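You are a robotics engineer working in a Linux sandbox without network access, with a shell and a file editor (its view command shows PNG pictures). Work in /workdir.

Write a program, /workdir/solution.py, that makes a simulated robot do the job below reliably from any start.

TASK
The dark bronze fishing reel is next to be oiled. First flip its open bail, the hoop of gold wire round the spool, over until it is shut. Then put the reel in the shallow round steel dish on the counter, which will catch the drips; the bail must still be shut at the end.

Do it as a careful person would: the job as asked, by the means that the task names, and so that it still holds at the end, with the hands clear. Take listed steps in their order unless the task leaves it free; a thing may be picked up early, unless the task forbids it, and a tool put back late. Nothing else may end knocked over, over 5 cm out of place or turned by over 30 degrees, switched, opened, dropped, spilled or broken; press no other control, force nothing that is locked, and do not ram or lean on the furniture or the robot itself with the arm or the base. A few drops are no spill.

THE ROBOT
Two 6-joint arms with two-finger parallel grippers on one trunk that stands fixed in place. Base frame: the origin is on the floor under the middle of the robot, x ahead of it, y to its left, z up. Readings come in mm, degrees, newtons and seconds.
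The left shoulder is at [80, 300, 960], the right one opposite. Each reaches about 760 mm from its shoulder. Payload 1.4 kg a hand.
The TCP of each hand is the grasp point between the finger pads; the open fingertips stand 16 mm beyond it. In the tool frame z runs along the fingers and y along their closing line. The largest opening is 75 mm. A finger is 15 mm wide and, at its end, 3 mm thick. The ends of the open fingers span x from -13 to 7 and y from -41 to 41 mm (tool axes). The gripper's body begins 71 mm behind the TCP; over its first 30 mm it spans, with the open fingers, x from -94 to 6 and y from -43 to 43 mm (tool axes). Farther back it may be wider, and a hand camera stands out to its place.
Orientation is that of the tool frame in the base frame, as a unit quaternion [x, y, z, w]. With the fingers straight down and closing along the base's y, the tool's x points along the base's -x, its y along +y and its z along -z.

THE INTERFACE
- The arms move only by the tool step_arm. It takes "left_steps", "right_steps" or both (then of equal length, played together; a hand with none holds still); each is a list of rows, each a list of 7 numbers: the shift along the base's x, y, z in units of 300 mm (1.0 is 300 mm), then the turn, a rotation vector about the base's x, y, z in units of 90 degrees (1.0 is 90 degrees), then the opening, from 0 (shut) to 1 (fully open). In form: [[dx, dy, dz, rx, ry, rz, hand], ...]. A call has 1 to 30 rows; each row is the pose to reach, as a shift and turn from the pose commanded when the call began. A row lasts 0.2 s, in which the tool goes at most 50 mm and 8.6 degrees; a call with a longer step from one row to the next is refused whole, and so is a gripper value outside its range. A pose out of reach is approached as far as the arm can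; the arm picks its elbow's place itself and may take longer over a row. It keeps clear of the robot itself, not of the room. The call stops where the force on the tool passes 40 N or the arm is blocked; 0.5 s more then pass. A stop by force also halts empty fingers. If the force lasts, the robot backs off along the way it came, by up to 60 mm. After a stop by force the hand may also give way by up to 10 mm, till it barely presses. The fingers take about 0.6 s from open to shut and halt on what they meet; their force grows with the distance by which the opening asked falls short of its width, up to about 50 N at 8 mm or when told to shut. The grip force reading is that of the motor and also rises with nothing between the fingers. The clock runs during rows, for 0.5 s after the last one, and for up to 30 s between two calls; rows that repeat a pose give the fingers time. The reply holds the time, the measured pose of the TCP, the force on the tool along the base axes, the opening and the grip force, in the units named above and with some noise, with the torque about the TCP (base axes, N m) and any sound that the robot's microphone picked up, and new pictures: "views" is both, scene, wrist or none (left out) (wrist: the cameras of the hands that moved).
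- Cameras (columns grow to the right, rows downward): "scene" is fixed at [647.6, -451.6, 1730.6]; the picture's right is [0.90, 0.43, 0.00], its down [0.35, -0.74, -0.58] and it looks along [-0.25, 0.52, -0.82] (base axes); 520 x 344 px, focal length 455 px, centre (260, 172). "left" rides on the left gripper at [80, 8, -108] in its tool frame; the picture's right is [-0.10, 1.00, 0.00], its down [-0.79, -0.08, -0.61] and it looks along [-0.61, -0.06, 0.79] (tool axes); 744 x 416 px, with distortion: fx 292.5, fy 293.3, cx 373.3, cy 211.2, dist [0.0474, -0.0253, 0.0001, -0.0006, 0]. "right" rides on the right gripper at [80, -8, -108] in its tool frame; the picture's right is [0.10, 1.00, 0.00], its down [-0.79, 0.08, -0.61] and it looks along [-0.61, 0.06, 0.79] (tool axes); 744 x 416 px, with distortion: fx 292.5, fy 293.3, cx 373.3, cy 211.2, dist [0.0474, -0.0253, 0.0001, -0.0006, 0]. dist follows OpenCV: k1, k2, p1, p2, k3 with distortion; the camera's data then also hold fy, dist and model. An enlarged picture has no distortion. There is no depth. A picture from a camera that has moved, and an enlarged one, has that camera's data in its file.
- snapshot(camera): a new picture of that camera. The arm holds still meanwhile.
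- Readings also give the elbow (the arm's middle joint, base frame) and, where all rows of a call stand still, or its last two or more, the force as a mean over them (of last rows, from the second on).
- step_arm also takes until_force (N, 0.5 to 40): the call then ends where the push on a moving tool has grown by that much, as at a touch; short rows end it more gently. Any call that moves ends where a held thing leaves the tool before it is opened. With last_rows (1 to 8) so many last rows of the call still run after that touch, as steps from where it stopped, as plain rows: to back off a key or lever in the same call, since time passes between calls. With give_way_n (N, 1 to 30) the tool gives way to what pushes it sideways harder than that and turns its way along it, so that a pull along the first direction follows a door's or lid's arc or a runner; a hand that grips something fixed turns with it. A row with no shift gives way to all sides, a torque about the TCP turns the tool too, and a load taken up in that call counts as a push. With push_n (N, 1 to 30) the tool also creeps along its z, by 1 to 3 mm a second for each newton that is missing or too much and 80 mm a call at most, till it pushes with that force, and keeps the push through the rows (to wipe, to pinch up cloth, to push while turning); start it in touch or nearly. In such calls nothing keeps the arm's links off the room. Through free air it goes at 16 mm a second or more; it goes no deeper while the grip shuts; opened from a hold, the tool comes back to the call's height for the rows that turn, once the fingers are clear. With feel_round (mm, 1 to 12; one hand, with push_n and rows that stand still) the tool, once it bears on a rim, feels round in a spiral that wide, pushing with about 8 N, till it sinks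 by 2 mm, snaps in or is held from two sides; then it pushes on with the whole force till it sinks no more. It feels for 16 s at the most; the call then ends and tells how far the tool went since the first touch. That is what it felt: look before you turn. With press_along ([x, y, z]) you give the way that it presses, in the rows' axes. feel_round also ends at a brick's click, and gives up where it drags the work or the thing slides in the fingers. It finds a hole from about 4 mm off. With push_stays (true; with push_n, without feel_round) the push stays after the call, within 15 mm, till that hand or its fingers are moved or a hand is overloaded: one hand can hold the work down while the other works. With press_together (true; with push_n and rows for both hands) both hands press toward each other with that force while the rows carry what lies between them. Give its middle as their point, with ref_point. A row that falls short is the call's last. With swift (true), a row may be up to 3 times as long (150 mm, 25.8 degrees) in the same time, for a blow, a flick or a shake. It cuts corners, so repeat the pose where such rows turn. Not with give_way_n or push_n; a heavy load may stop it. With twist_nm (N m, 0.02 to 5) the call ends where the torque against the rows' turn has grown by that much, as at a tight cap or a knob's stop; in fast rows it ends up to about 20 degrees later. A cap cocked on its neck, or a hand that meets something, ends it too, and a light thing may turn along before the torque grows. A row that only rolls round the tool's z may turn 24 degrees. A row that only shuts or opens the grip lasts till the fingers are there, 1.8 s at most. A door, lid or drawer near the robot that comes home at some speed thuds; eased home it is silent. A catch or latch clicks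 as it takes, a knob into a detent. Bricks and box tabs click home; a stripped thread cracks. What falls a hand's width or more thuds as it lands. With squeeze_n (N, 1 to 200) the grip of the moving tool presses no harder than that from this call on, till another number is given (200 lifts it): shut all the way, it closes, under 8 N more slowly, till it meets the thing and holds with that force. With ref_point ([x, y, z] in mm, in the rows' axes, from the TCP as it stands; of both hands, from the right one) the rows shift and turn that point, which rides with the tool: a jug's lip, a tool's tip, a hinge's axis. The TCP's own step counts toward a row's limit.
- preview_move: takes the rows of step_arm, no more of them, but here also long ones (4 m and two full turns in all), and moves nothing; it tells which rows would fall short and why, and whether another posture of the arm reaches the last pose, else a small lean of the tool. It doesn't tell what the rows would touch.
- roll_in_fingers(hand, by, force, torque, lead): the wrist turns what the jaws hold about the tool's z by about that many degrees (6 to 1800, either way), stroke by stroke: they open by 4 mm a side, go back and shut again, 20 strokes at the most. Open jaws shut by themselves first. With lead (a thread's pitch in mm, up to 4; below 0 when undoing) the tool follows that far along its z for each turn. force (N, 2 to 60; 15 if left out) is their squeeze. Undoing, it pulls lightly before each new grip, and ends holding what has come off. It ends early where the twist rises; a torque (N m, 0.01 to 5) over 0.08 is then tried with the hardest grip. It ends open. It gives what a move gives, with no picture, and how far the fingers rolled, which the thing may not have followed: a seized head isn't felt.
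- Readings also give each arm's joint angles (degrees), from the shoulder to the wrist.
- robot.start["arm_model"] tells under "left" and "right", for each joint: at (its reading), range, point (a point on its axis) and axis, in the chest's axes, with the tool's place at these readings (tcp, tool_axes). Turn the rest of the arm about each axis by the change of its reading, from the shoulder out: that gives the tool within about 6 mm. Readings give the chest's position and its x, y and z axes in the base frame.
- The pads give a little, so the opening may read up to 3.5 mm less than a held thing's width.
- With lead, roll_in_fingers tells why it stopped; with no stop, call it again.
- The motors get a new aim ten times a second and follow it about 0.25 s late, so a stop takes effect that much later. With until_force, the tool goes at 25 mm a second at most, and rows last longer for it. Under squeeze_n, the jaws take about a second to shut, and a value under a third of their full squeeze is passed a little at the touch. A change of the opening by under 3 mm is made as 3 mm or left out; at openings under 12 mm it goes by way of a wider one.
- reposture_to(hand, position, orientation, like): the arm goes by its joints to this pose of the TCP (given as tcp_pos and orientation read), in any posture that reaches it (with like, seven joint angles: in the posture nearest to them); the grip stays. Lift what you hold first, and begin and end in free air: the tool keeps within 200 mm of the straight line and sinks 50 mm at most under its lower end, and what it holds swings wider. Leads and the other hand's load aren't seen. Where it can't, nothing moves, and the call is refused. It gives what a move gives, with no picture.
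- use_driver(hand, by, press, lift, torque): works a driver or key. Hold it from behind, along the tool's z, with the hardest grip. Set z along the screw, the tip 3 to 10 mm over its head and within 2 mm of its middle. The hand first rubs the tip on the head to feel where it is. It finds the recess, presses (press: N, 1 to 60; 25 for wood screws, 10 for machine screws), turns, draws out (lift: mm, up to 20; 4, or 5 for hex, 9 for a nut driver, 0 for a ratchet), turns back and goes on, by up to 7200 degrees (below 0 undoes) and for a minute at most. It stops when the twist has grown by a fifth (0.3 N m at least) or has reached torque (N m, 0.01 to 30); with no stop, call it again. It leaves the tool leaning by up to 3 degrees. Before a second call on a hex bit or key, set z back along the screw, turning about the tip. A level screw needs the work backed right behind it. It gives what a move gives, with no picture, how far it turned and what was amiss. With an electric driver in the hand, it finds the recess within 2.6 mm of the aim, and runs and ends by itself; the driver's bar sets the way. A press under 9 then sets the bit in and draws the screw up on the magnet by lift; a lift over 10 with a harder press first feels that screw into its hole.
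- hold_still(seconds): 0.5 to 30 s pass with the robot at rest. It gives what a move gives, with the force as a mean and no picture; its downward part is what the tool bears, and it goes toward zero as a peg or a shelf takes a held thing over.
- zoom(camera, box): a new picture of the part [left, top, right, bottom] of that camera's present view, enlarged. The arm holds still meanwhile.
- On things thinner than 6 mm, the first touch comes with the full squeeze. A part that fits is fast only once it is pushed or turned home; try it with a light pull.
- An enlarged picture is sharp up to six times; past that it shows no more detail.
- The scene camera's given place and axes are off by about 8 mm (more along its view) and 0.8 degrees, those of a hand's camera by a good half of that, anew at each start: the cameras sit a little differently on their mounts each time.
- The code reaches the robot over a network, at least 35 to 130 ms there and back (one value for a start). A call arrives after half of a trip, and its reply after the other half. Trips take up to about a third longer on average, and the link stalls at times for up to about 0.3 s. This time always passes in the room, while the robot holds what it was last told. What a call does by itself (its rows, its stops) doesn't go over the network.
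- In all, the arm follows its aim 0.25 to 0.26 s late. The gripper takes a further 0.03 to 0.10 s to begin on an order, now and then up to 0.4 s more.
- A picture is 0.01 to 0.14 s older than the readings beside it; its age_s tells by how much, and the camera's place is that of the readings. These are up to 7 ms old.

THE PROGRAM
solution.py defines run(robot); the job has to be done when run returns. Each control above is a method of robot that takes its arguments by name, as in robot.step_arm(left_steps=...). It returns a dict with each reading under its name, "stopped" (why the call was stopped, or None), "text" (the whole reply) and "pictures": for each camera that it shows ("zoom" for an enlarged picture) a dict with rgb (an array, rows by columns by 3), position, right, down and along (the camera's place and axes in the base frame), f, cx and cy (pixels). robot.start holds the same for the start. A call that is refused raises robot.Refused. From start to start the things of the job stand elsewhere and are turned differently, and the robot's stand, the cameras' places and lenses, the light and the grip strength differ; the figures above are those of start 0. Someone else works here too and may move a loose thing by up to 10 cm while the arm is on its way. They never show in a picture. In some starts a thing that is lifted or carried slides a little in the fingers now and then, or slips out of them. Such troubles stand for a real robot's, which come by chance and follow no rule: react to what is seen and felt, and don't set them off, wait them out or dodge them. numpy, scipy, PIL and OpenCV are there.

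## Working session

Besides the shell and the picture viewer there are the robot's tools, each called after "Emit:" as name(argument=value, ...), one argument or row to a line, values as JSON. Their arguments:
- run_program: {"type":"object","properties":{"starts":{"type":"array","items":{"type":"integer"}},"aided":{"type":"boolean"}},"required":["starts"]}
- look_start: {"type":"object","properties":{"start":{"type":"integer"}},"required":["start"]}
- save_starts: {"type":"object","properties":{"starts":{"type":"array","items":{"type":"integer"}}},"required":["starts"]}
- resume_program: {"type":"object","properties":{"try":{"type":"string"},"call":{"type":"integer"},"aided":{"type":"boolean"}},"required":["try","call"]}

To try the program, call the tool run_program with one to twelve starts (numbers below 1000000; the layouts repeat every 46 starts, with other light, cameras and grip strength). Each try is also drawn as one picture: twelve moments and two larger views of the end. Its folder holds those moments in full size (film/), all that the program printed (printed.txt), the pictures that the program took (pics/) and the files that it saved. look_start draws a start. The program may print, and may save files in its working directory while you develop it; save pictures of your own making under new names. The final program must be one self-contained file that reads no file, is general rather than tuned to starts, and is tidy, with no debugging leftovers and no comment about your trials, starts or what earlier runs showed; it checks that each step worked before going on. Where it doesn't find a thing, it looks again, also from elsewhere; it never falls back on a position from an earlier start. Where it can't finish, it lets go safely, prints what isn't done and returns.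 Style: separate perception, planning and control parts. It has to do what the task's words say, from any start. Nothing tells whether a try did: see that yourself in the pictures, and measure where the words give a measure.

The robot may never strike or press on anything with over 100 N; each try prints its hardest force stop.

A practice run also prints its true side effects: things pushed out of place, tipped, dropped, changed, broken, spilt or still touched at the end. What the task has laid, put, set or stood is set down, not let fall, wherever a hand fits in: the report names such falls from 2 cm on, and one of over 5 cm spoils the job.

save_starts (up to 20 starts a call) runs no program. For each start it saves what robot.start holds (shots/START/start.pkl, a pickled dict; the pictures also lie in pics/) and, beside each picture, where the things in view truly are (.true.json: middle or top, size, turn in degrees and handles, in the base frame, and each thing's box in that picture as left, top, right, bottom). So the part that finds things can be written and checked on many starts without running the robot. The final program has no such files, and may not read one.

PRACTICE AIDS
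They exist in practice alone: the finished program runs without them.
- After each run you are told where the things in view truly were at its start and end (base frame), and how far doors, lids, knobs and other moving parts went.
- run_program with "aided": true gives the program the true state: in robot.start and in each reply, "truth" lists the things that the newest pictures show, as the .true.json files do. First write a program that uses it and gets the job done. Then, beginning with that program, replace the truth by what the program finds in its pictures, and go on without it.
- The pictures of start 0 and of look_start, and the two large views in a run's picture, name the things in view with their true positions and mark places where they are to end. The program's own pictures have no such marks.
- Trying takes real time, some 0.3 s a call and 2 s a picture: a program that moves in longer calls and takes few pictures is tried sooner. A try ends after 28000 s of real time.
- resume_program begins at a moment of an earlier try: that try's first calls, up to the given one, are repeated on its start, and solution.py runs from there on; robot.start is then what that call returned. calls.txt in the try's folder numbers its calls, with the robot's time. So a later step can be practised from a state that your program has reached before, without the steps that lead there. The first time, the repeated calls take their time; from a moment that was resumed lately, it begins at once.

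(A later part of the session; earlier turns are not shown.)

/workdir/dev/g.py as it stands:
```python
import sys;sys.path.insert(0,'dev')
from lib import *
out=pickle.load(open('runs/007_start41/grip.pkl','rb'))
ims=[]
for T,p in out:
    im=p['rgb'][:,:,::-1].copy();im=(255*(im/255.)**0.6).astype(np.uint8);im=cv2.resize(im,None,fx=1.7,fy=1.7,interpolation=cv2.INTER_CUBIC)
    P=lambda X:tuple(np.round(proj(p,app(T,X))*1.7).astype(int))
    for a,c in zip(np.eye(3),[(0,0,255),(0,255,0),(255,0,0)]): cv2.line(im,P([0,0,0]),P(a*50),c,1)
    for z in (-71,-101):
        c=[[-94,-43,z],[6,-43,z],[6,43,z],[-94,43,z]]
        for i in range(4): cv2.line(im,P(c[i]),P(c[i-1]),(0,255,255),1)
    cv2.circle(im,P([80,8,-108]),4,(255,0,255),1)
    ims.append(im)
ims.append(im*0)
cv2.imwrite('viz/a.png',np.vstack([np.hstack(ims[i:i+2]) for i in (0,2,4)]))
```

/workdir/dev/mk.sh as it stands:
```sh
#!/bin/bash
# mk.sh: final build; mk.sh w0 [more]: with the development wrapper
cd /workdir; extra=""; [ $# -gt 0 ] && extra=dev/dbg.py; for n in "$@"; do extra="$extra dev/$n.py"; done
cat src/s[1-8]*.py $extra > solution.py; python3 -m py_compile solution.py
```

```bash
cd /workdir; cat src/s6_plan.py
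```

```text
# ======================================================================================
# Planning: free space
# ======================================================================================

# What the planner knows: the poses of reel and dish, the angles of bail and rotor, the ways in
# which the reel will lie still, the places where it has been set down, the front and back of the
# counter's plain strip, how far back the reel has been seen to lie (so that nothing else lies
# there), the errors of each arm's joint readings, and by how many degrees the joints may pass
# the limits for planning.
World = namedtuple('World', 'reel bail rotor attitudes visited dish strip farthest offsets leeway')

PLAN_MIN = np.array([-100., -70, 28, -82, -82, -112])
PLAN_MAX = np.array([100., 100, 160, 82, 82, 112])
EASY_MARGIN = np.array([20., 20, 36, 20, 20, 20])
PARKED = {hand: np.array([25. * side, -25, 80, 70, 0, 0]) for hand, side in SIDE.items()}
CLUTTER = ((70, 30), (125, 120))  # how far behind the strip other things may lie, and how high
FAR = 60.


def strain(world, hand, joints):
    """Grows as the joints near their limits, and is infinite beyond them."""
    read = joints - world.offsets[hand]
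    room = np.minimum(read - PLAN_MIN, PLAN_MAX - read)
    cost = (np.maximum(0, 1 - room / EASY_MARGIN) ** 2 + np.maximum(0, -room) / 4).sum(-1)
    return np.where(room.min(-1) < -world.leeway, np.inf, cost)


def thinned(points, spacing):
    return points[np.unique(np.round(points / spacing), axis=0, return_index=True)[1]]


@functools.lru_cache(64)
def reel_tree(bail, rotor):
    return cKDTree(thinned(reel_mesh(bail, rotor).points, 2.5))


def gap_to(tree, centres, radii, enough=FAR):
    distances = tree.query(centres, distance_upper_bound=enough + np.max(radii))[0]
    return np.minimum((distances - radii).min(-1), enough)


def gap_to_counter(centres, radii):
    return (centres[..., 2] - radii).min(-1) - COUNTER


def gap_to_dish(world, centres, radii):
    local = centres - world.dish[:3, 3]
    outside = np.maximum(0, [norm(local[..., :2]) - DISH_RADIUS, local[..., 2] - DISH_HEIGHT])
    return (np.hypot(*outside) - radii).min(-1)


def gap_to_clutter(world, centres, radii):
    gaps = [np.maximum(max(world.strip[1] + behind, world.farthest + 20) - centres[..., 0],
                       centres[..., 2] - COUNTER - height) for behind, height in CLUTTER]
    return (np.min(gaps, 0) - radii).min(-1)


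def arm_gap(world, hand, joints, opening=FULL_OPENING):
    """How far the arm in these postures stays from the counter and all that lies on it."""
    centres, radii = arm_balls(hand, joints, opening)
    gaps = [gap_to_counter(centres, radii), gap_to_dish(world, centres, radii),
            gap_to_clutter(world, centres, radii)]
    if world.reel is not None:
        gaps.append(gap_to(reel_tree(world.bail, world.rotor), apply(inverse(world.reel), centres), radii))
    return np.min(gaps, 0)


def can_pass(world, hand, tools, opening, gap):
    """Whether the arm reaches all these poses and keeps that far from everything but the reel."""
    joints = joint_angles(hand, np.asarray(tools))
    return (np.isfinite(strain(world, hand, joints)).all()
            and arm_gap(world._replace(reel=None), hand, joints, opening).min() > gap)


def joint_line(start, end):
    return np.linspace(start, end, int(abs(end - start).max() / 2.5) + 2)


def route(world, hand, start, end, opening):
    """Postures along a free way between two postures, or None."""
    def is_free(first, last):
        way = joint_line(first, last)
        gaps = arm_gap(world, hand, way, opening)
        travelled = np.r_[0, np.cumsum(norm(np.diff(tool_pose(hand, way)[:, :3, 3], axis=0)))]
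        wanted = np.minimum(gaps[0] - 2 + travelled / 5, gaps[-1] - 2 + (travelled[-1] - travelled) / 5)
        return (gaps >= np.minimum(wanted, 30)).all()

    def exits(first, last):
        random = np.random.default_rng(0)
        stops = (first + (last - first) * random.uniform(0, .5, (300, 1)) + [0, -12, 0, 0, 0, 0]
                 + random.normal(0, 1, (300, 6)) * [6, 12, 18, 18, 12, 5])
        stops = stops[np.isfinite(strain(world, hand, stops))]
        stops = stops[arm_gap(world, hand, stops) > 45]
        stops = stops[np.argsort(norm(stops - first) + norm(stops - last))]
        return [first, *itertools.islice((stop for stop in stops if is_free(first, stop)), 12)]

    if is_free(start, end):
        return joint_line(start, end)
    pairs = itertools.product(exits(start, end), exits(end, start))
    for first, last in sorted(pairs, key=lambda pair: norm(np.diff([start, *pair, end], axis=0)).sum()):
        if is_free(first, last):
            return np.concatenate([joint_line(start, first), joint_line(first, last), joint_line(last, end)])
    return None


def share_in_view(hand, tools, points):
    """The share of the points that the hand's camera sees past its own open fingers."""
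    local = apply(inverse(tools @ CAMERA_MOUNT[hand]), points)
    x, y = np.moveaxis(local[..., :2] / np.maximum(local[..., 2:], 1e-3), -1, 0)
    behind_fingers = (y > 0) & (abs(abs(x) - .28 - .3 * y) < .05 + .35 * y)
    return ((abs(x) < 1.1) & (y > -.62) & (y < .4) & ~behind_fingers).mean(-1)


def viewpoints(world, hand, points, near, distance=220., gap=45.):
    """Postures near the given one, best first, from which the hand's camera sees the points."""
    random = np.random.default_rng(0)
    joints = near + random.normal(0, 1, (6000, 6)) * random.uniform(.3, 2, (6000, 1)) * [10, 15, 25, 20, 20, 20]
    joints = joints[np.isfinite(strain(world, hand, joints))]
    tools = tool_pose(hand, joints)
    sight = apply(tools, CAMERA_MOUNT[hand][:3, 3]) - points.mean(0)
    cost = (6 * (1 - share_in_view(hand, tools, points)) + abs(norm(sight) - distance) / 60
            + 4 * np.maximum(0, .5 - unit(sight)[:, 2]) + norm(joints - near) / 60 + strain(world, hand, joints))
    joints = joints[np.argsort(cost)[:400]]
    return joints[arm_gap(world, hand, joints) > gap]


# ======================================================================================
# Planning: flips, grasps and carries
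# ======================================================================================

Flip = namedtuple('Flip', 'hand stroke')  # tool poses in the reel's frame
Move = namedtuple('Move', 'hand grasp carry')
Grasp = namedtuple('Grasp', 'pose hold cost')  # the tool's pose in the reel's frame
Carry = namedtuple('Carry', 'way end target into_dish')  # the tool's way and last pose, and the reel's

# A part to hold the reel by: frames on it (x along the part), the angles round it and leans
# along it from which the fingers may come, their opening, the part's width, the lever of the
# reel's weight that the pads bear without pivoting, and a cost.
Hold = namedtuple('Hold', 'frames arounds leans opening width lever cost')
SPOOL = shift([[0, 0, 14], [0, 0, 48]]) @ turn('y', -90)
STEM = shift([[50, 0, -22.4], [56, 0, -21.4]]) @ turn('y', -10)
HOLDS = [Hold(SPOOL, range(0, 360, 10), range(-90, 16, 15), FULL_OPENING, 57, 9, 0),
         Hold(STEM, (60, 70, 80), range(-45, 46, 15), 30., 12, 20, 2),
         Hold(STEM[1:], [*range(110, 360, 25), 0, 30], range(-60, 61, 20), 34., 11, 20, 6)]

STAND_OFF = 55.  # from how far back the fingers go straight in
CARRY_HEIGHT = 36.  # of the reel's lowest point
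EASY_SAG = 8.  # with much more, the arm is hardly able to lift the reel
SAFE_FROM_EDGE = 120.  # a reel that topples this far from the counter's edge stays on it
MOVE_COST = 5.


def in_cone(random, count, half_angle):
    """Random turns whose z axes lie within a cone round z."""
    tilt = np.degrees(np.arccos(random.uniform(np.cos(np.radians(half_angle)), 1, count)))
    return turn('z', random.uniform(0, 360, count)) @ turn('y', tilt) @ turn('z', random.uniform(0, 360, count))


def room_for_hand(bail, rotor, tools, opening):
    """How far (up to 10 mm) a hand with these poses in the reel's frame stays from the reel."""
    balls = hand_balls(opening)
    return gap_to(reel_tree(bail, rotor), apply(tools, balls[:, :3]), balls[:, 3], 10)


def room_over_counter(tools, opening):
    balls = hand_balls(opening)
    return gap_to_counter(apply(tools, balls[:, :3]), balls[:, 3])


def room_beside_dish(world, tools, opening):
    balls = hand_balls(opening)
    return gap_to_dish(world, apply(tools, balls[:, :3]), balls[:, 3])


def crowding(world, tools, opening):
    """Grows as a hand with these poses nears the dish."""
    return (np.maximum(0, 14 - room_beside_dish(world, tools, opening)) / 5) ** 2


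def rotor_load(tools, angles):
    """The torque on the rotor for each unit of torque on the bail when the shut fingers push the wire.

    Above zero the rotor bears on its anti-reverse catch; below, it would spin away from the fingers.
    """
    shares = np.linspace(0, 1, 14)
    blend = np.array([[(1 - u) * (1 - v), u * (1 - v), u * v, (1 - u) * v] for u in shares for v in shares])
    skin = thinned((blend @ finger_mesh(0).corners[finger_mesh(0).faces]).reshape(-1, 3), .7)
    wire = apply(inverse(tools) @ bail_frame(angles - 13), wire_points())
    distances, nearest = cKDTree(skin).query(wire, distance_upper_bound=16)
    closest = np.arange(len(wire)), distances.argmin(1)
    contact, finger = ((tools @ shift(point))[:, :3, 3] for point in (wire[closest], skin[nearest[closest]]))
    push = contact - finger
    return np.cross(contact, push)[:, 2] / np.cross(push, contact - bail_frame(0)[:3, 3])[:, 0]


@functools.lru_cache(None)
def wire_pushes():
    """Ways for the shut fingertips to push the wire past its dead point, and a cost for each.

    A way is five tool poses in the rotor's frame, from behind the open wire to the stroke's end.
    """
    count, random = 8000, np.random.default_rng(0)
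    touch = random.choice(wire_points()[abs(wire_points()[:, 0] - 14) < 21], count)
    inward = -unit(touch * [1.3, 0, 1])
    angles = np.linspace(BAIL_OPEN + np.degrees(17 / touch[:, 2]), 52, 5).T
    rolled = 90 + random.uniform(0, 1, (count, 1)) * (angles - 90)
    tools = bail_frame(rolled) @ (aim(inward) @ in_cone(random, count, 60))[:, None]
    tools[..., :3, 3] = (bail_frame(angles) @ shift(touch)[:, None])[..., :3, 3]
    slant = angle_between(tools[..., :3, 2], (bail_frame(angles)[..., :3, :3] @ inward[:, None, :, None])[..., 0])
    tools, slant = tools @ shift([2, 0, -8]), slant[:, 1:].max(1)
    tools, slant, angles, touch = (values[slant < 60] for values in (tools, slant, angles, touch))
    load = np.min([rotor_load(tools[:, stage], angles[:, stage]) for stage in (1, 2, 3)], 0)
    costs = (slant / 45) ** 2 + (touch[:, 0] / 35) ** 2 + (np.maximum(0, .2 - load) / .15) ** 2
    return tools[load > 0], costs[load > 0]


@functools.lru_cache(None)
def all_strokes(rotor):
    """The pushes, in the reel's frame, in which the hand touches nothing but the wire."""
    tools, costs = wire_pushes()
    tools, gaps, keep = turn('z', -rotor) @ tools, np.full(len(tools), 10.), np.arange(len(tools))
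    for bail, stage, back in [(BAIL_OPEN, 0, 0), (BAIL_SHUT, 4, 0), (25, 4, 0), (30, 3, 0), (50, 2, 0), (60, 1, 0),
                              (BAIL_OPEN, 0, 20), (BAIL_SHUT, 4, 20), (BAIL_OPEN, 0, STAND_OFF),
                              (BAIL_SHUT, 4, STAND_OFF)]:
        opening = FULL_OPENING if back == STAND_OFF else 0
        gaps[keep] = np.minimum(gaps[keep], room_for_hand(bail, rotor, backed(tools[keep, stage], back), opening))
        keep = keep[gaps[keep] > 4]
    return tools[keep], (costs + (10 - gaps) / 4)[keep]


def with_stand_offs(strokes):
    return np.concatenate([backed(strokes[..., :1, :, :], STAND_OFF), strokes,
                           backed(strokes[..., -1:, :, :], STAND_OFF)], -3)


def strokes_for(rotor, place):
    """The strokes, with their costs, that keep clear of the counter when the reel lies like this."""
    strokes, costs = all_strokes(4 * round(rotor / 4))
    ends = place @ with_stand_offs(strokes)[:, [0, 1, -2]]
    keep = (room_over_counter(ends, 0).min(1) > 10) & (room_over_counter(ends[:, 0], FULL_OPENING) > 12)
    return strokes[keep], costs[keep]


@functools.lru_cache(None)
def all_grasps(bail, rotor):
    """The grasps for which the open fingers get in past the rest of the reel."""
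    grasps = []
    for hold in HOLDS:
        frame, around, lean, roll = np.transpose(list(itertools.product(
            range(len(hold.frames)), hold.arounds, hold.leans, (0, 180))))
        tools = hold.frames[frame] @ turn('x', around) @ turn('y', lean) @ turn('z', roll) @ shift([7, 0, -2])
        gaps = np.min([room_for_hand(bail, rotor, backed(tools, back), hold.opening)
                       for back in (0, 10, 20, 35, STAND_OFF)], 0)
        grasps += [Grasp(tool, hold, hold.cost + (max(0, 8 - gap) / 3) ** 2)
                   for tool, gap in zip(tools, gaps) if gap > 3]
    return grasps


def holding_cost(grasp, place):
    """Grows where the reel's weight would pivot it between the pads, or the hand nears the counter."""
    tool = place @ grasp.pose
    moment = np.cross(apply(place, REEL_MASS_CENTRE) - tool[:3, 3], [0, 0, -1])
    lever = abs(moment @ tool[:3, 1]) / grasp.hold.lever
    room = room_over_counter(tool, grasp.hold.opening)
    if lever > 2.5 or room < 6:
        return np.inf
    return grasp.cost + lever ** 2 + 25 * max(0, lever - 1.2) + (max(0, 16 - room) / 5) ** 2


def free_spots(world, attitude):
    """Poses in which the reel can be left on the plain strip, clear of the dish."""
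    front, back = world.strip
    spots = shift([(x, y, 0) for x in np.arange(front + 45, back, 25) for y in range(-350, 351, 50)])
    spots = (spots[:, None] @ turn('z', range(0, 360, 15)) @ attitude).reshape(-1, 4, 4)
    points = thinned(reel_mesh(world.bail, world.rotor).points, 14)
    supports = apply(spots, points[apply(attitude, points)[:, 2] < COUNTER + 14])[..., 0]
    from_dish = norm(apply(spots, points)[..., :2] - world.dish[:2, 3]).min(1)
    return spots[(supports.min(1) > front + 15) & (supports.max(1) < back + 25) & (from_dish > DISH_RADIUS + 30)]


def seats(world):
    return shift([*world.dish[:2, 3], COUNTER]) @ turn('z', range(0, 360, 10)) @ SEATED


def lies_in_dish(world):
    """Whether the reel's weight is over the dish's floor and its body reaches down to that."""
    local = shift(-world.dish[:3, 3]) @ world.reel
    points = apply(local, reel_mesh(world.bail, world.rotor).corners)
    lowest = points[norm(points[:, :2]) < DISH_RADIUS - 10, 2].min(initial=np.inf)
    return norm(apply(local, REEL_MASS_CENTRE)[:2]) < 28 and lowest < DISH_FLOOR + 7


def carry_ways(world, start, end):
    """The laden tool's poses from over one pose to over another: turning the short way, then the long."""
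    points = apply(inverse(start) @ world.reel, thinned(reel_mesh(world.bail, world.rotor).points, 5))
    step = difference(start, end)
    for spin in (step[:3], step[:3] - 360 * unit(step[:3])):
        count = int(max(norm(step[3:]) / 20, norm(spin) / 6)) + 2
        way = np.array([displaced(start, np.r_[spin, step[3:]] * share) for share in np.linspace(0, 1, count)])
        way[:, 2, 3] += CARRY_HEIGHT - gap_to_counter(apply(way, points), 0)
        if gap_to_clutter(world, apply(way, points), 0).min() > -15:
            yield way


def handling_cost(world, hand, places, grasp):
    """The strain of picking the reel up or setting it down at these places."""
    joints = joint_angles(hand, places @ grasp.pose)
    cost = strain(world, hand, joints)
    near = np.isfinite(cost)
    tools = places[near] @ grasp.pose
    for other in (backed(tools, STAND_OFF), raised(tools, CARRY_HEIGHT)):
        cost[near] = np.maximum(cost[near], strain(world, hand, joint_angles(hand, other)))
    cost[near] += np.maximum(0, sag(hand, joints[near], apply(places[near], REEL_MASS_CENTRE)) - EASY_SAG) ** 2
    return 2 * cost


class Planner:
    """Picks the next step: a flip, or a move into the dish or to a spot that brings it nearer.

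    Each place where the reel could be put has a value for each state of the bail: the cost of
    finishing the job from there. Later steps get less leeway than the next one, as the reel
    never comes to lie quite as planned. Setbacks add leeway, and some chance to the costs, so
    that what went wrong is not just repeated.
    """

    def __init__(self, world, setbacks):
        self.world, self.later = world, world._replace(leeway=min(setbacks - 1, 3))
        self.whim, self.random = .7 * setbacks, np.random.default_rng(setbacks)
        groups = [seats(world), *(free_spots(world, attitude) for attitude in world.attitudes)]
        self.places, self.sizes = np.concatenate(groups), [len(group) for group in groups]
        kinds = np.repeat(range(len(groups)), self.sizes)
        self.in_dish = kinds == 0
        from_edge = apply(self.places, REEL_MASS_CENTRE)[:, 0] - world.strip[0]
        self.risks = np.where(self.in_dish, 0, (np.maximum(0, SAFE_FROM_EDGE - from_edge) / 35) ** 2)
        self.options, self.tables, self.values = {}, {}, {}
        self.evaluate(BAIL_SHUT, np.where(self.in_dish, 0, np.inf))
        if world.bail == BAIL_OPEN:
            self.evaluate(BAIL_OPEN, np.where(kinds == 1, self.values[BAIL_SHUT] + self.flip_costs(), np.inf))

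    def holding_costs(self, grasp):
        """Half the cost of a grasp at each place; the other half falls on the carry's other end."""
        costs = [holding_cost(grasp, attitude) / 2 for attitude in (RESTING, *self.world.attitudes)]
        if room_beside_dish(self.world, self.places[0] @ grasp.pose, grasp.hold.opening) < 2:
            costs[0] = np.inf
        return np.repeat(costs, self.sizes) + self.risks

    def evaluate(self, bail, values):
        """Lower the places' values by what up to three moves make possible.

        The table has a row for each hand and grasp: the cost of holding the reel so at each place.
        """
        options, table = [], []
        for grasp in all_grasps(bail, self.world.rotor):
            costs = self.holding_costs(grasp)
            for hand in HANDS if np.isfinite(costs).any() else ():
                options.append((hand, grasp))
                table.append(costs + handling_cost(self.later, hand, self.places, grasp))
        table = np.array(table)
        for _ in range(3):
            values = np.minimum(values, (MOVE_COST + table + (table + values).min(1, keepdims=True)).min(0))
        self.options[bail], self.tables[bail], self.values[bail] = options, table, values

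    def flip_costs(self):
        strokes, costs = strokes_for(self.world.rotor, RESTING)
        some = np.argsort(costs)[:len(costs) // 2:max(1, len(costs) // 80)]
        tools = self.places[:, None, None] @ with_stand_offs(strokes[some])[:, [0, 1, -2]]
        return np.min([costs[some] + 2 * strain(self.later, hand, joint_angles(hand, tools)).max(2)
                       for hand in HANDS], 0).min(1, initial=np.inf)

    def onward_costs(self, bail):
        """The cost of carrying the reel to each place, and of going on from there."""
        reel = self.world.reel
        turning = angle_between(self.places[:, :3, 2] * [1, 1, 0], reel[:3, 2] * [1, 1, 0])
        distance, aside = norm(self.places[:, :3, 3] - reel[:3, 3]), self.places[:, 1, 3]
        repeats = sum(abs(self.places - place).max((1, 2)) < 1e-3 for place in self.world.visited)
        return self.values[bail] + distance / 400 + turning / 150 + (aside / 400) ** 2 + MOVE_COST * repeats

    def picking_costs(self, bail):
        """For each hand and grasp, the cost of picking the reel up where it lies."""
        world, costs = self.world, []
        for hand, grasp in self.options[bail]:
            tools = np.array([backed(world.reel @ grasp.pose, back) for back in (0, 25, STAND_OFF)])
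            cost = handling_cost(world, hand, world.reel[None], grasp)[0]
            if np.isfinite(cost) and can_pass(world, hand, tools, grasp.hold.opening, 4):
                costs.append(MOVE_COST + cost + holding_cost(grasp, world.reel) / 2
                             + crowding(world, tools, grasp.hold.opening).max())
            else:
                costs.append(np.inf)
        return np.array(costs)

    def ranked(self, costs, most):
        """The indices of the lowest finite costs."""
        order = np.argsort(costs + self.random.uniform(0, self.whim, len(costs)))[:most]
        return order[np.isfinite(costs[order])]

    def best_flip(self):
        world = self.world
        strokes, costs = strokes_for(world.rotor, world.reel)
        tools = world.reel @ with_stand_offs(strokes)
        costs = np.concatenate([costs + 2 * strain(world, hand, joint_angles(hand, tools)).max(1)
                                for hand in HANDS])
        onward = self.picking_costs(BAIL_SHUT) + (self.tables[BAIL_SHUT] + self.onward_costs(BAIL_SHUT)).min(1)
        for index in self.ranked(costs, 200):
            hand, which = HANDS[index // len(strokes)], index % len(strokes)
            way = tools[which]
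            if can_pass(world, hand, way, 0, 8) and can_pass(world, hand, way[:1], FULL_OPENING, 10):
                return costs[index] + onward.min(), Flip(hand, strokes[which])
        return np.inf, None

    def best_carry(self, hand, start, grasp):
        """Where and how to take the reel, from this pose of the tool, to set it down with that grasp."""
        world, opening, ends = self.world, grasp.hold.opening, self.places @ grasp.pose
        costs = (self.holding_costs(grasp) + handling_cost(world, hand, self.places, grasp)
                 + np.where(self.in_dish, 0, crowding(world, ends, opening)) + self.onward_costs(world.bail))
        for index in self.ranked(costs, 80):
            if can_pass(world, hand, [backed(ends[index], back) for back in (0, 25, STAND_OFF)], opening, 2):
                for way in carry_ways(world, start, ends[index]):
                    if can_pass(world, hand, way, opening, 8):
                        return costs[index], Carry(way, ends[index], self.places[index], self.in_dish[index])
        return np.inf, None

    def carry_in_hand(self, hand, tool, grasp):
        """The carry for a held reel. Where it has slid too far, it is left to settle back as it is let go."""
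        slide = difference(grasp.pose, inverse(self.world.reel) @ tool)
        for share in (1, .5, 0):
            carry = self.best_carry(hand, tool, grasp._replace(pose=displaced(grasp.pose, share * slide)))[1]
            if carry:
                return carry
        return None

    def best_move(self):
        bail, best = self.world.bail, (np.inf, None)
        picking = self.picking_costs(bail)
        hopes = picking + (self.tables[bail] + self.onward_costs(bail)).min(1)
        for index in self.ranked(hopes, 12):
            if hopes[index] >= best[0]:
                break
            hand, grasp = self.options[bail][index]
            cost, carry = self.best_carry(hand, self.world.reel @ grasp.pose, grasp)
            if picking[index] + cost < best[0]:
                best = picking[index] + cost, Move(hand, grasp, carry)
        return best

    def next_step(self):
        steps = [self.best_move()] if self.world.bail == BAIL_SHUT else [self.best_flip(), self.best_move()]
        return min(steps, key=lambda entry: entry[0])
```

```bash
cd /workdir; cat src/s5_eyes.py; cat /tmp/g.py
```

```text
# ======================================================================================
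# Perception: looking
# ======================================================================================

WINDOWS = list(itertools.product(range(380, 860, 150), range(-450, 451, 150)))
# How far (turn and shift) a thing may be from where it is believed to be, case by case.
UNMOVED = {'reel': (.3, .3, .7, .7, .7, .2), 'dish': (0, 0, 0, .7, .7, 0)}
NUDGED = {'reel': (1, 1, 4, 4, 4, .7), 'dish': (0, 0, 0, 3, 3, 0)}
ON_COUNTER = {'reel': (1, 1, 12, 25, 25, 1), 'dish': (.3, .3, .1, 25, 25, .7)}
ANY_WAY_UP = (6, 6, 12, 25, 25, 4)
SETTLED, SLID = (2, 4, 2, 1, 1, 1), (12, 12, 12, 5, 3, 5)  # of the reel in the fingers, in tool axes
WRIST_PLAY = (0, 0, 0, 4, 4, 5)  # of an arm's joints
# The share of a thing's outline that must lie on edges, and the length of it that must show.
GOOD_FIT = {'reel': (.42, 100), 'dish': (.25, 100), **dict.fromkeys(HANDS, (.6, 100))}
GOOD_FIND = {'reel': (.46, 350), 'dish': (.39, 250)}
CLEAR_FIT = .55
LEAST_LIKENESS = {'reel': 9, 'dish': 6}


def cube(centres, radii):
    corners = np.array(list(itertools.product((-.8, .8), repeat=3)))
    return centres[:, None] + np.reshape(radii, (-1, 1, 1)) * corners


def padded(points, margin):
    return cube(points, margin).reshape(-1, 3)


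def likely_steps(covariance):
    """Turns 10 degrees apart that cover a pose's uncertainty, each with the shift that goes with it."""
    variances, axes = np.linalg.eigh(covariance[:3, :3])
    reaches = np.minimum(np.sqrt(variances) / 4, 18)
    grid = np.array(list(itertools.product(*(range(-int(reach), int(reach) + 1) for reach in reaches))))
    turns = 10 * grid[norm(grid / reaches) <= 1] @ axes.T
    return turns @ np.linalg.solve(covariance[:3, :3], covariance[:3])


class Eyes:
    """Takes pictures, and turns them into knowledge for the belief."""

    def __init__(self, robot, belief):
        self.robot, self.belief = robot, belief
        self.latest = {'scene': Picture('scene', robot.start['pictures']['scene'])}
        self.finger_looks = dict.fromkeys(HANDS, 0)
        self.bail_seen = False

    def snapshot(self, camera):
        self.latest[camera] = Picture(camera, self.robot.snapshot(camera=camera)['pictures'][camera])
        return self.latest[camera]

    def close_up(self, camera, name, margin):
        """A picture of the thing that is as large as the camera can make it, if it is in view."""
        belief = self.belief
        whole = self.latest.get(camera) or self.snapshot(camera)
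        if camera in HANDS:
            whole = copy.copy(whole)
            whole.joints = belief.joints[camera]
        cloud = apply(belief.in_camera(whole, name), belief.mesh(name).corners[::7])
        pixels, inside = whole.project(padded(cloud, margin))
        if inside.mean() < .2:
            return None
        limit = np.array(whole.rgb.shape[1::-1])
        low, high = np.maximum(pixels.min(0), 0), np.minimum(pixels.max(0), limit)
        share = max(((high - low) / limit).max(), 1 / 6)
        if share > .8:
            return self.snapshot(camera)
        low = np.clip((low + high - share * limit) / 2, 0, limit * (1 - share))
        reply = self.robot.zoom(camera=camera, box=[int(edge) for edge in (*low, *(low + share * limit))])
        return Picture(camera, reply['pictures']['zoom'])

    def in_the_way(self, picture, name, distance):
        """Clouds of points, in the camera's frame, that may cover a thing that far from it."""
        belief, clouds = self.belief, []
        for hand in HANDS:
            if hand == picture.camera:
                tool = belief.tool(hand, picture.joints)
                clouds.append(apply(tool, list(itertools.product((-96, 10), (-66, 66), (-60, -100)))))
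                if name != hand:
                    for _, corners in belief.mesh(hand).tubes:
                        clouds += [apply(tool, padded(piece, 3)) for piece in (corners[:24], corners[20:])]
            elif picture.camera == 'scene':
                joints = belief.joints[hand] + belief.part((hand, 'joints'))
                centres, radii = arm_balls(hand, joints, round(belief.openings[hand]))
                clouds += list(cube(centres, radii + 3))
        if name == 'dish' and 'reel' in belief.anchors:
            clouds += [apply(belief.place('reel'), padded(corners, 3))
                       for part, corners in belief.mesh('reel').tubes if part != 'wire']
        camera = inverse(belief.camera(picture))
        return [cloud for cloud in (apply(camera, cloud) for cloud in clouds) if norm(cloud).min() < distance + 60]

    def fit(self, picture, name):
        """Fit the thing to the picture, near where it is expected."""
        expected, covariance = self.belief.expect(picture, name)
        mesh, hidden = self.belief.mesh(name), self.in_the_way(picture, name, norm(expected[:3, 3]))
        sight = aim(apply(expected, mesh.centre))[:3, :3]
        into_sight = sight.T @ expected[:3, :3]
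        *across, depth = np.sqrt(np.diag(into_sight @ covariance[3:, 3:] @ into_sight.T))
        start = expected
        if max(across) > 2.5:
            guesses = [shift(sight[:, 2] * away) @ expected @ to_pose(step)
                       for step in (likely_steps(covariance) if name == 'reel' else np.zeros((1, 6)))
                       for away in ((0, -1.2 * depth, 1.2 * depth) if depth > 5 else (0,))]
            radius = mesh.radius + min(3 * max(across), 130)
            start = View(picture, apply(expected, mesh.centre), radius, 2., hidden).search(mesh, guesses)[0][1]
        for scale, spreads in ((1., (3, 3, 2, 2, 1.5, 1.5)), (.5, (2.5, 2, 1.5, 1.2))):
            view = View(picture, apply(start, mesh.centre), mesh.radius, scale, hidden)
            fit = view.refine(mesh, start, spreads, expected, np.linalg.inv(covariance))
            start = fit.pose
        return fit, view

    def fit_with_bail(self, picture):
        """Fit the reel, trying out the bail and rotor as they seem to stand; tells if they were seen."""
        belief = self.belief
        fit, view = self.fit(picture, 'reel')
        for _ in range(3):
            angles = view.read_bail(belief.mesh('reel'), fit.pose, belief.rotor)
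            if not angles or angles[0] == belief.bail and abs(angles[1] - belief.rotor) <= 2:
                break
            before, (belief.bail, belief.rotor) = (belief.bail, belief.rotor), angles
            other = self.fit(picture, 'reel')
            if other[0].quality < fit.quality - .02:
                belief.bail, belief.rotor = before
                break
            fit, view = other
        return fit, bool(angles) and angles[0] == belief.bail and abs(angles[1] - belief.rotor) < 12

    def fit_reel(self, picture):
        """Where a first fit is unclear, try again with allowance for a nudge and for play in the wrist."""
        belief = self.belief
        first = self.fit_with_bail(picture)
        if first[0].quality < CLEAR_FIT and not belief.holder:
            known = belief.saved()
            belief.doubt('reel', NUDGED['reel'])
            if picture.camera in HANDS:
                belief.doubt((picture.camera, 'joints'), WRIST_PLAY)
            second = self.fit_with_bail(picture)
            if second[0].quality > first[0].quality + .04:
                return second
            belief.restore(known)
        return first

    def study(self, picture, name, demands=GOOD_FIT):
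        """Learn from the picture if it shows the thing well; tells whether it did."""
        belief, (least_quality, least_seen) = self.belief, demands[name]
        known = belief.saved()
        fit, bail_seen = self.fit_reel(picture) if name == 'reel' else (self.fit(picture, name)[0], False)
        if fit.quality < least_quality or fit.seen < least_seen:
            belief.restore(known)
            return False
        self.bail_seen |= bail_seen
        belief.learn(picture, name, fit)
        return True

    def look(self, camera, name, margin=15, demands=GOOD_FIT):
        """Look for the thing where it is believed to be; tells whether it is there."""
        if camera in HANDS and self.finger_looks[camera] < 2 and self.belief.openings[camera] > 65:
            self.finger_looks[camera] += self.study(self.snapshot(camera), camera)
        picture = self.close_up(camera, name, margin)
        return picture is not None and self.study(picture, name, demands)

    def sightings(self, picture, name, attitudes, windows):
        """The thing's best likeness in each of these attitudes near each of these places, best first."""
        mesh, camera, found = self.belief.mesh(name), self.belief.camera(picture), []
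        for x, y in windows:
            near = apply(inverse(camera), padded(np.array([[x, y, attitudes[0][2, 3]]]), 70))
            middle = near.mean(0)
            if not picture.project(near)[1].any() or unit(camera[:3, :3] @ middle)[2] > -.35:
                continue
            view = View(picture, middle, mesh.radius + 82, 2.4, self.in_the_way(picture, name, norm(middle)))
            for attitude in attitudes:
                poses = turn('z', np.arange(0, 360, 15 if name == 'reel' else 360)) @ attitude
                score, X = view.search(mesh, inverse(camera) @ shift([x, y, 0]) @ poses)[0]
                ray, place = (camera @ X)[:3, 3] - camera[:3, 3], camera @ X
                spot = camera[:3, 3] + ray * (attitude[2, 3] - camera[2, 3]) / ray[2]
                turned = poses[np.argmax((poses[:, :3, :3] * place[:3, :3]).sum((1, 2)))]
                if score > LEAST_LIKENESS[name] and abs(spot[:2] - [x, y]).max() < 130:
                    found.append((score, pose(turned[:3, :3], spot)))
        places = []
        for _, place in sorted(found, key=lambda entry: -entry[0]):
            if all(norm(difference(other, place)) > 35 for other in places):
                places.append(place)
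        return places[:3]

    def candidates(self, camera, name):
        """Poses worth a close look: where the thing last was, all over the counter, and toppled."""
        last = self.belief.place(name) if name in self.belief.anchors else None
        if last is not None:
            yield last
        picture = self.snapshot(camera)
        yield from self.sightings(picture, name, [RESTING if name == 'reel' else shift([0, 0, COUNTER])], WINDOWS)
        if name == 'reel' and last is not None:
            yield from self.sightings(picture, name, TOPPLED, [last[:2, 3]])

    def find(self, camera, name):
        """Search all that the camera sees of the counter; tells whether the thing was found."""
        belief = self.belief
        for place in self.candidates(camera, name):
            known = belief.saved()
            upright = name == 'dish' or angle_between(place[2, :3], RESTING[2, :3]) < 1
            belief.assume(name, place, ON_COUNTER[name] if upright else ANY_WAY_UP)
            if self.look(camera, name, margin=35, demands=GOOD_FIND):
                return True
            belief.restore(known)
        return False

    def plain_strip(self):
        """From where to where (along x) the counter round the dish is plain."""
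        picture, middle = self.snapshot('scene'), self.belief.place('dish')[0, 3]
        xs, ys = middle + np.arange(-280, 281, 4.), np.arange(-450, 451, 6.)
        grid = np.stack(np.broadcast_arrays(xs[:, None], ys, COUNTER), -1)
        rgb, seen = picture.sample(apply(inverse(self.belief.camera(picture)), grid), .8)
        tones = np.ma.masked_invalid(np.where(seen[..., None], np.log(rgb + 10), np.nan))
        steps = tones[4:] - tones[:-4]
        edges = xs[2:-2][(abs(np.ma.median(steps, 1).filled(1)).max(1) > .03) | (steps.count(1)[:, 0] < 12)]
        return (min(edges[edges < middle].max(initial=middle - 230), middle - 35),
                max(edges[edges > middle].min(initial=middle + 230), middle + 25))
exec(open('/workdir/dev/p1.py').read().split("if __name__")[0])
def hidden(cam,h,q,pts):
    c,r=arm_balls(h,q,75);s,e=link_frames(h,q)[:2];c=np.r_[c,np.linspace(s[:3,3],e[:3,3],5)];r=np.r_[r,[50]*5]
    d=unit(pts-cam);rel=c-cam;t=d@rel.T;perp=np.sqrt(np.maximum(0,(rel*rel).sum(1)-t*t))
    return ((perp<r+5)&(t>0)).any(1).mean(),(norm(rel)-r).min()
for s in range(46):
    st=pickle.load(open(f'shots/{s}/start.pkl','rb'));cam=np.array(st['pictures']['scene']['position']);w=world(s)
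    pts=np.array([[x,y,920] for x in np.arange(w.strip[0]+30,w.strip[1]+60,30) for y in range(-350,351,30)])
    print(s,cam.round(),*['%s %.2f %.0f'%(h,*hidden(cam,h,PARKED[h],pts)) for h in HANDS])
print(tool_pose('right',PARKED['right']))
```

```bash
cd /workdir; OMP_NUM_THREADS=1 python3 /tmp/g.py 2>&1 | tail -52; dev/mk.sh w0
```

```text
0 [ 648. -452. 1731.] left 0.00 948 right 0.00 506
1 [ 281. -578. 1815.] left 0.00 940 right 0.00 425
2 [ 659.  489. 1641.] left 0.00 475 right 0.00 957
3 [ 941. -465. 1599.] left 0.00 1067 right 0.00 702
4 [ 125.  535. 1663.] left 0.19 281 right 0.00 783
5 [1036.  404. 1538.] left 0.00 766 right 0.00 1072
6 [ -39. -727. 2034.] left 0.00 1082 right 0.17 725
7 [ 669. -635. 1727.] left 0.00 1112 right 0.00 575
8 [ 586. -782. 2106.] left 0.00 1357 right 0.00 853
9 [ 993.  413. 1575.] left 0.00 737 right 0.00 1057
10 [ 971. -176. 1788.] left 0.00 966 right 0.00 829
11 [ 559.  586. 1623.] left 0.00 419 right 0.00 998
12 [1063.   73. 1721.] left 0.00 901 right 0.00 956
13 [1515.  191. 1659.] left 0.00 1269 right 0.00 1371
14 [ 142. -517. 1803.] left 0.00 830 right 0.06 393
15 [1009.  354. 1628.] left 0.00 769 right 0.00 1041
16 [1178.   91. 1602.] left 0.00 956 right 0.00 1020
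17 [1132. -341. 1531.] left 0.00 1099 right 0.00 856
18 [1049.  176. 1538.] left 0.00 797 right 0.00 938
19 [ 827.  332. 1767.] left 0.00 672 right 0.00 962
20 [ 654.  687. 1560.] left 0.00 515 right 0.00 1111
21 [ 590. -700. 1737.] left 0.00 1140 right 0.00 558
22 [ 256.  616. 1573.] left 0.00 259 right 0.00 885
23 [1240.   10. 1577.] left 0.00 1031 right 0.00 1037
24 [ 676. -769. 1554.] left 0.00 1193 right 0.00 572
25 [1534.  -76. 1667.] left 0.00 1349 right 0.00 1309
26 [1046. -563. 1592.] left 0.00 1205 right 0.00 817
27 [  89.  558. 2034.] left 0.00 631 right 0.00 973
28 [ 171.  472. 1721.] left 0.06 298 right 0.00 769
29 [ 723. -613. 1668.] left 0.00 1098 right 0.00 580
30 [ 911. -162. 1754.] left 0.00 901 right 0.00 766
31 [ 443.  574. 1699.] left 0.00 383 right 0.00 968
32 [1057.   28. 1728.] left 0.00 914 right 0.00 935
33 [  -9.  342. 1732.] left 0.10 337 right 0.00 606
34 [ -23.  568. 2037.] left 0.11 660 right 0.00 960
35 [ 159. -620. 1751.] left 0.00 900 right 0.08 392
36 [ 626. -494. 1719.] left 0.00 971 right 0.00 491
37 [ 444. -699. 1571.] left 0.00 1050 right 0.00 391
38 [ 991. -618. 1547.] left 0.00 1205 right 0.00 768
39 [1000. -297. 1715.] left 0.00 1026 right 0.00 800
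40 [  582. -1035.  1828.] left 0.00 1456 right 0.00 826
41 [1096.   34. 1526.] left 0.00 879 right 0.00 906
42 [1197.   51. 1655.] left 0.00 1000 right 0.00 1035
43 [ 896. -101. 1729.] left 0.00 846 right 0.00 759
44 [ 516. -659. 1793.] left 0.00 1096 right 0.00 528
45 [   5.  721. 1859.] left 0.00 571 right 0.00 994
[[  -0.5    0.4    0.7  283.2]
 [   0.2    0.9   -0.3 -404.1]
 [  -0.8    0.    -0.6 1215.1]
 [   0.     0.     0.     1. ]]
```

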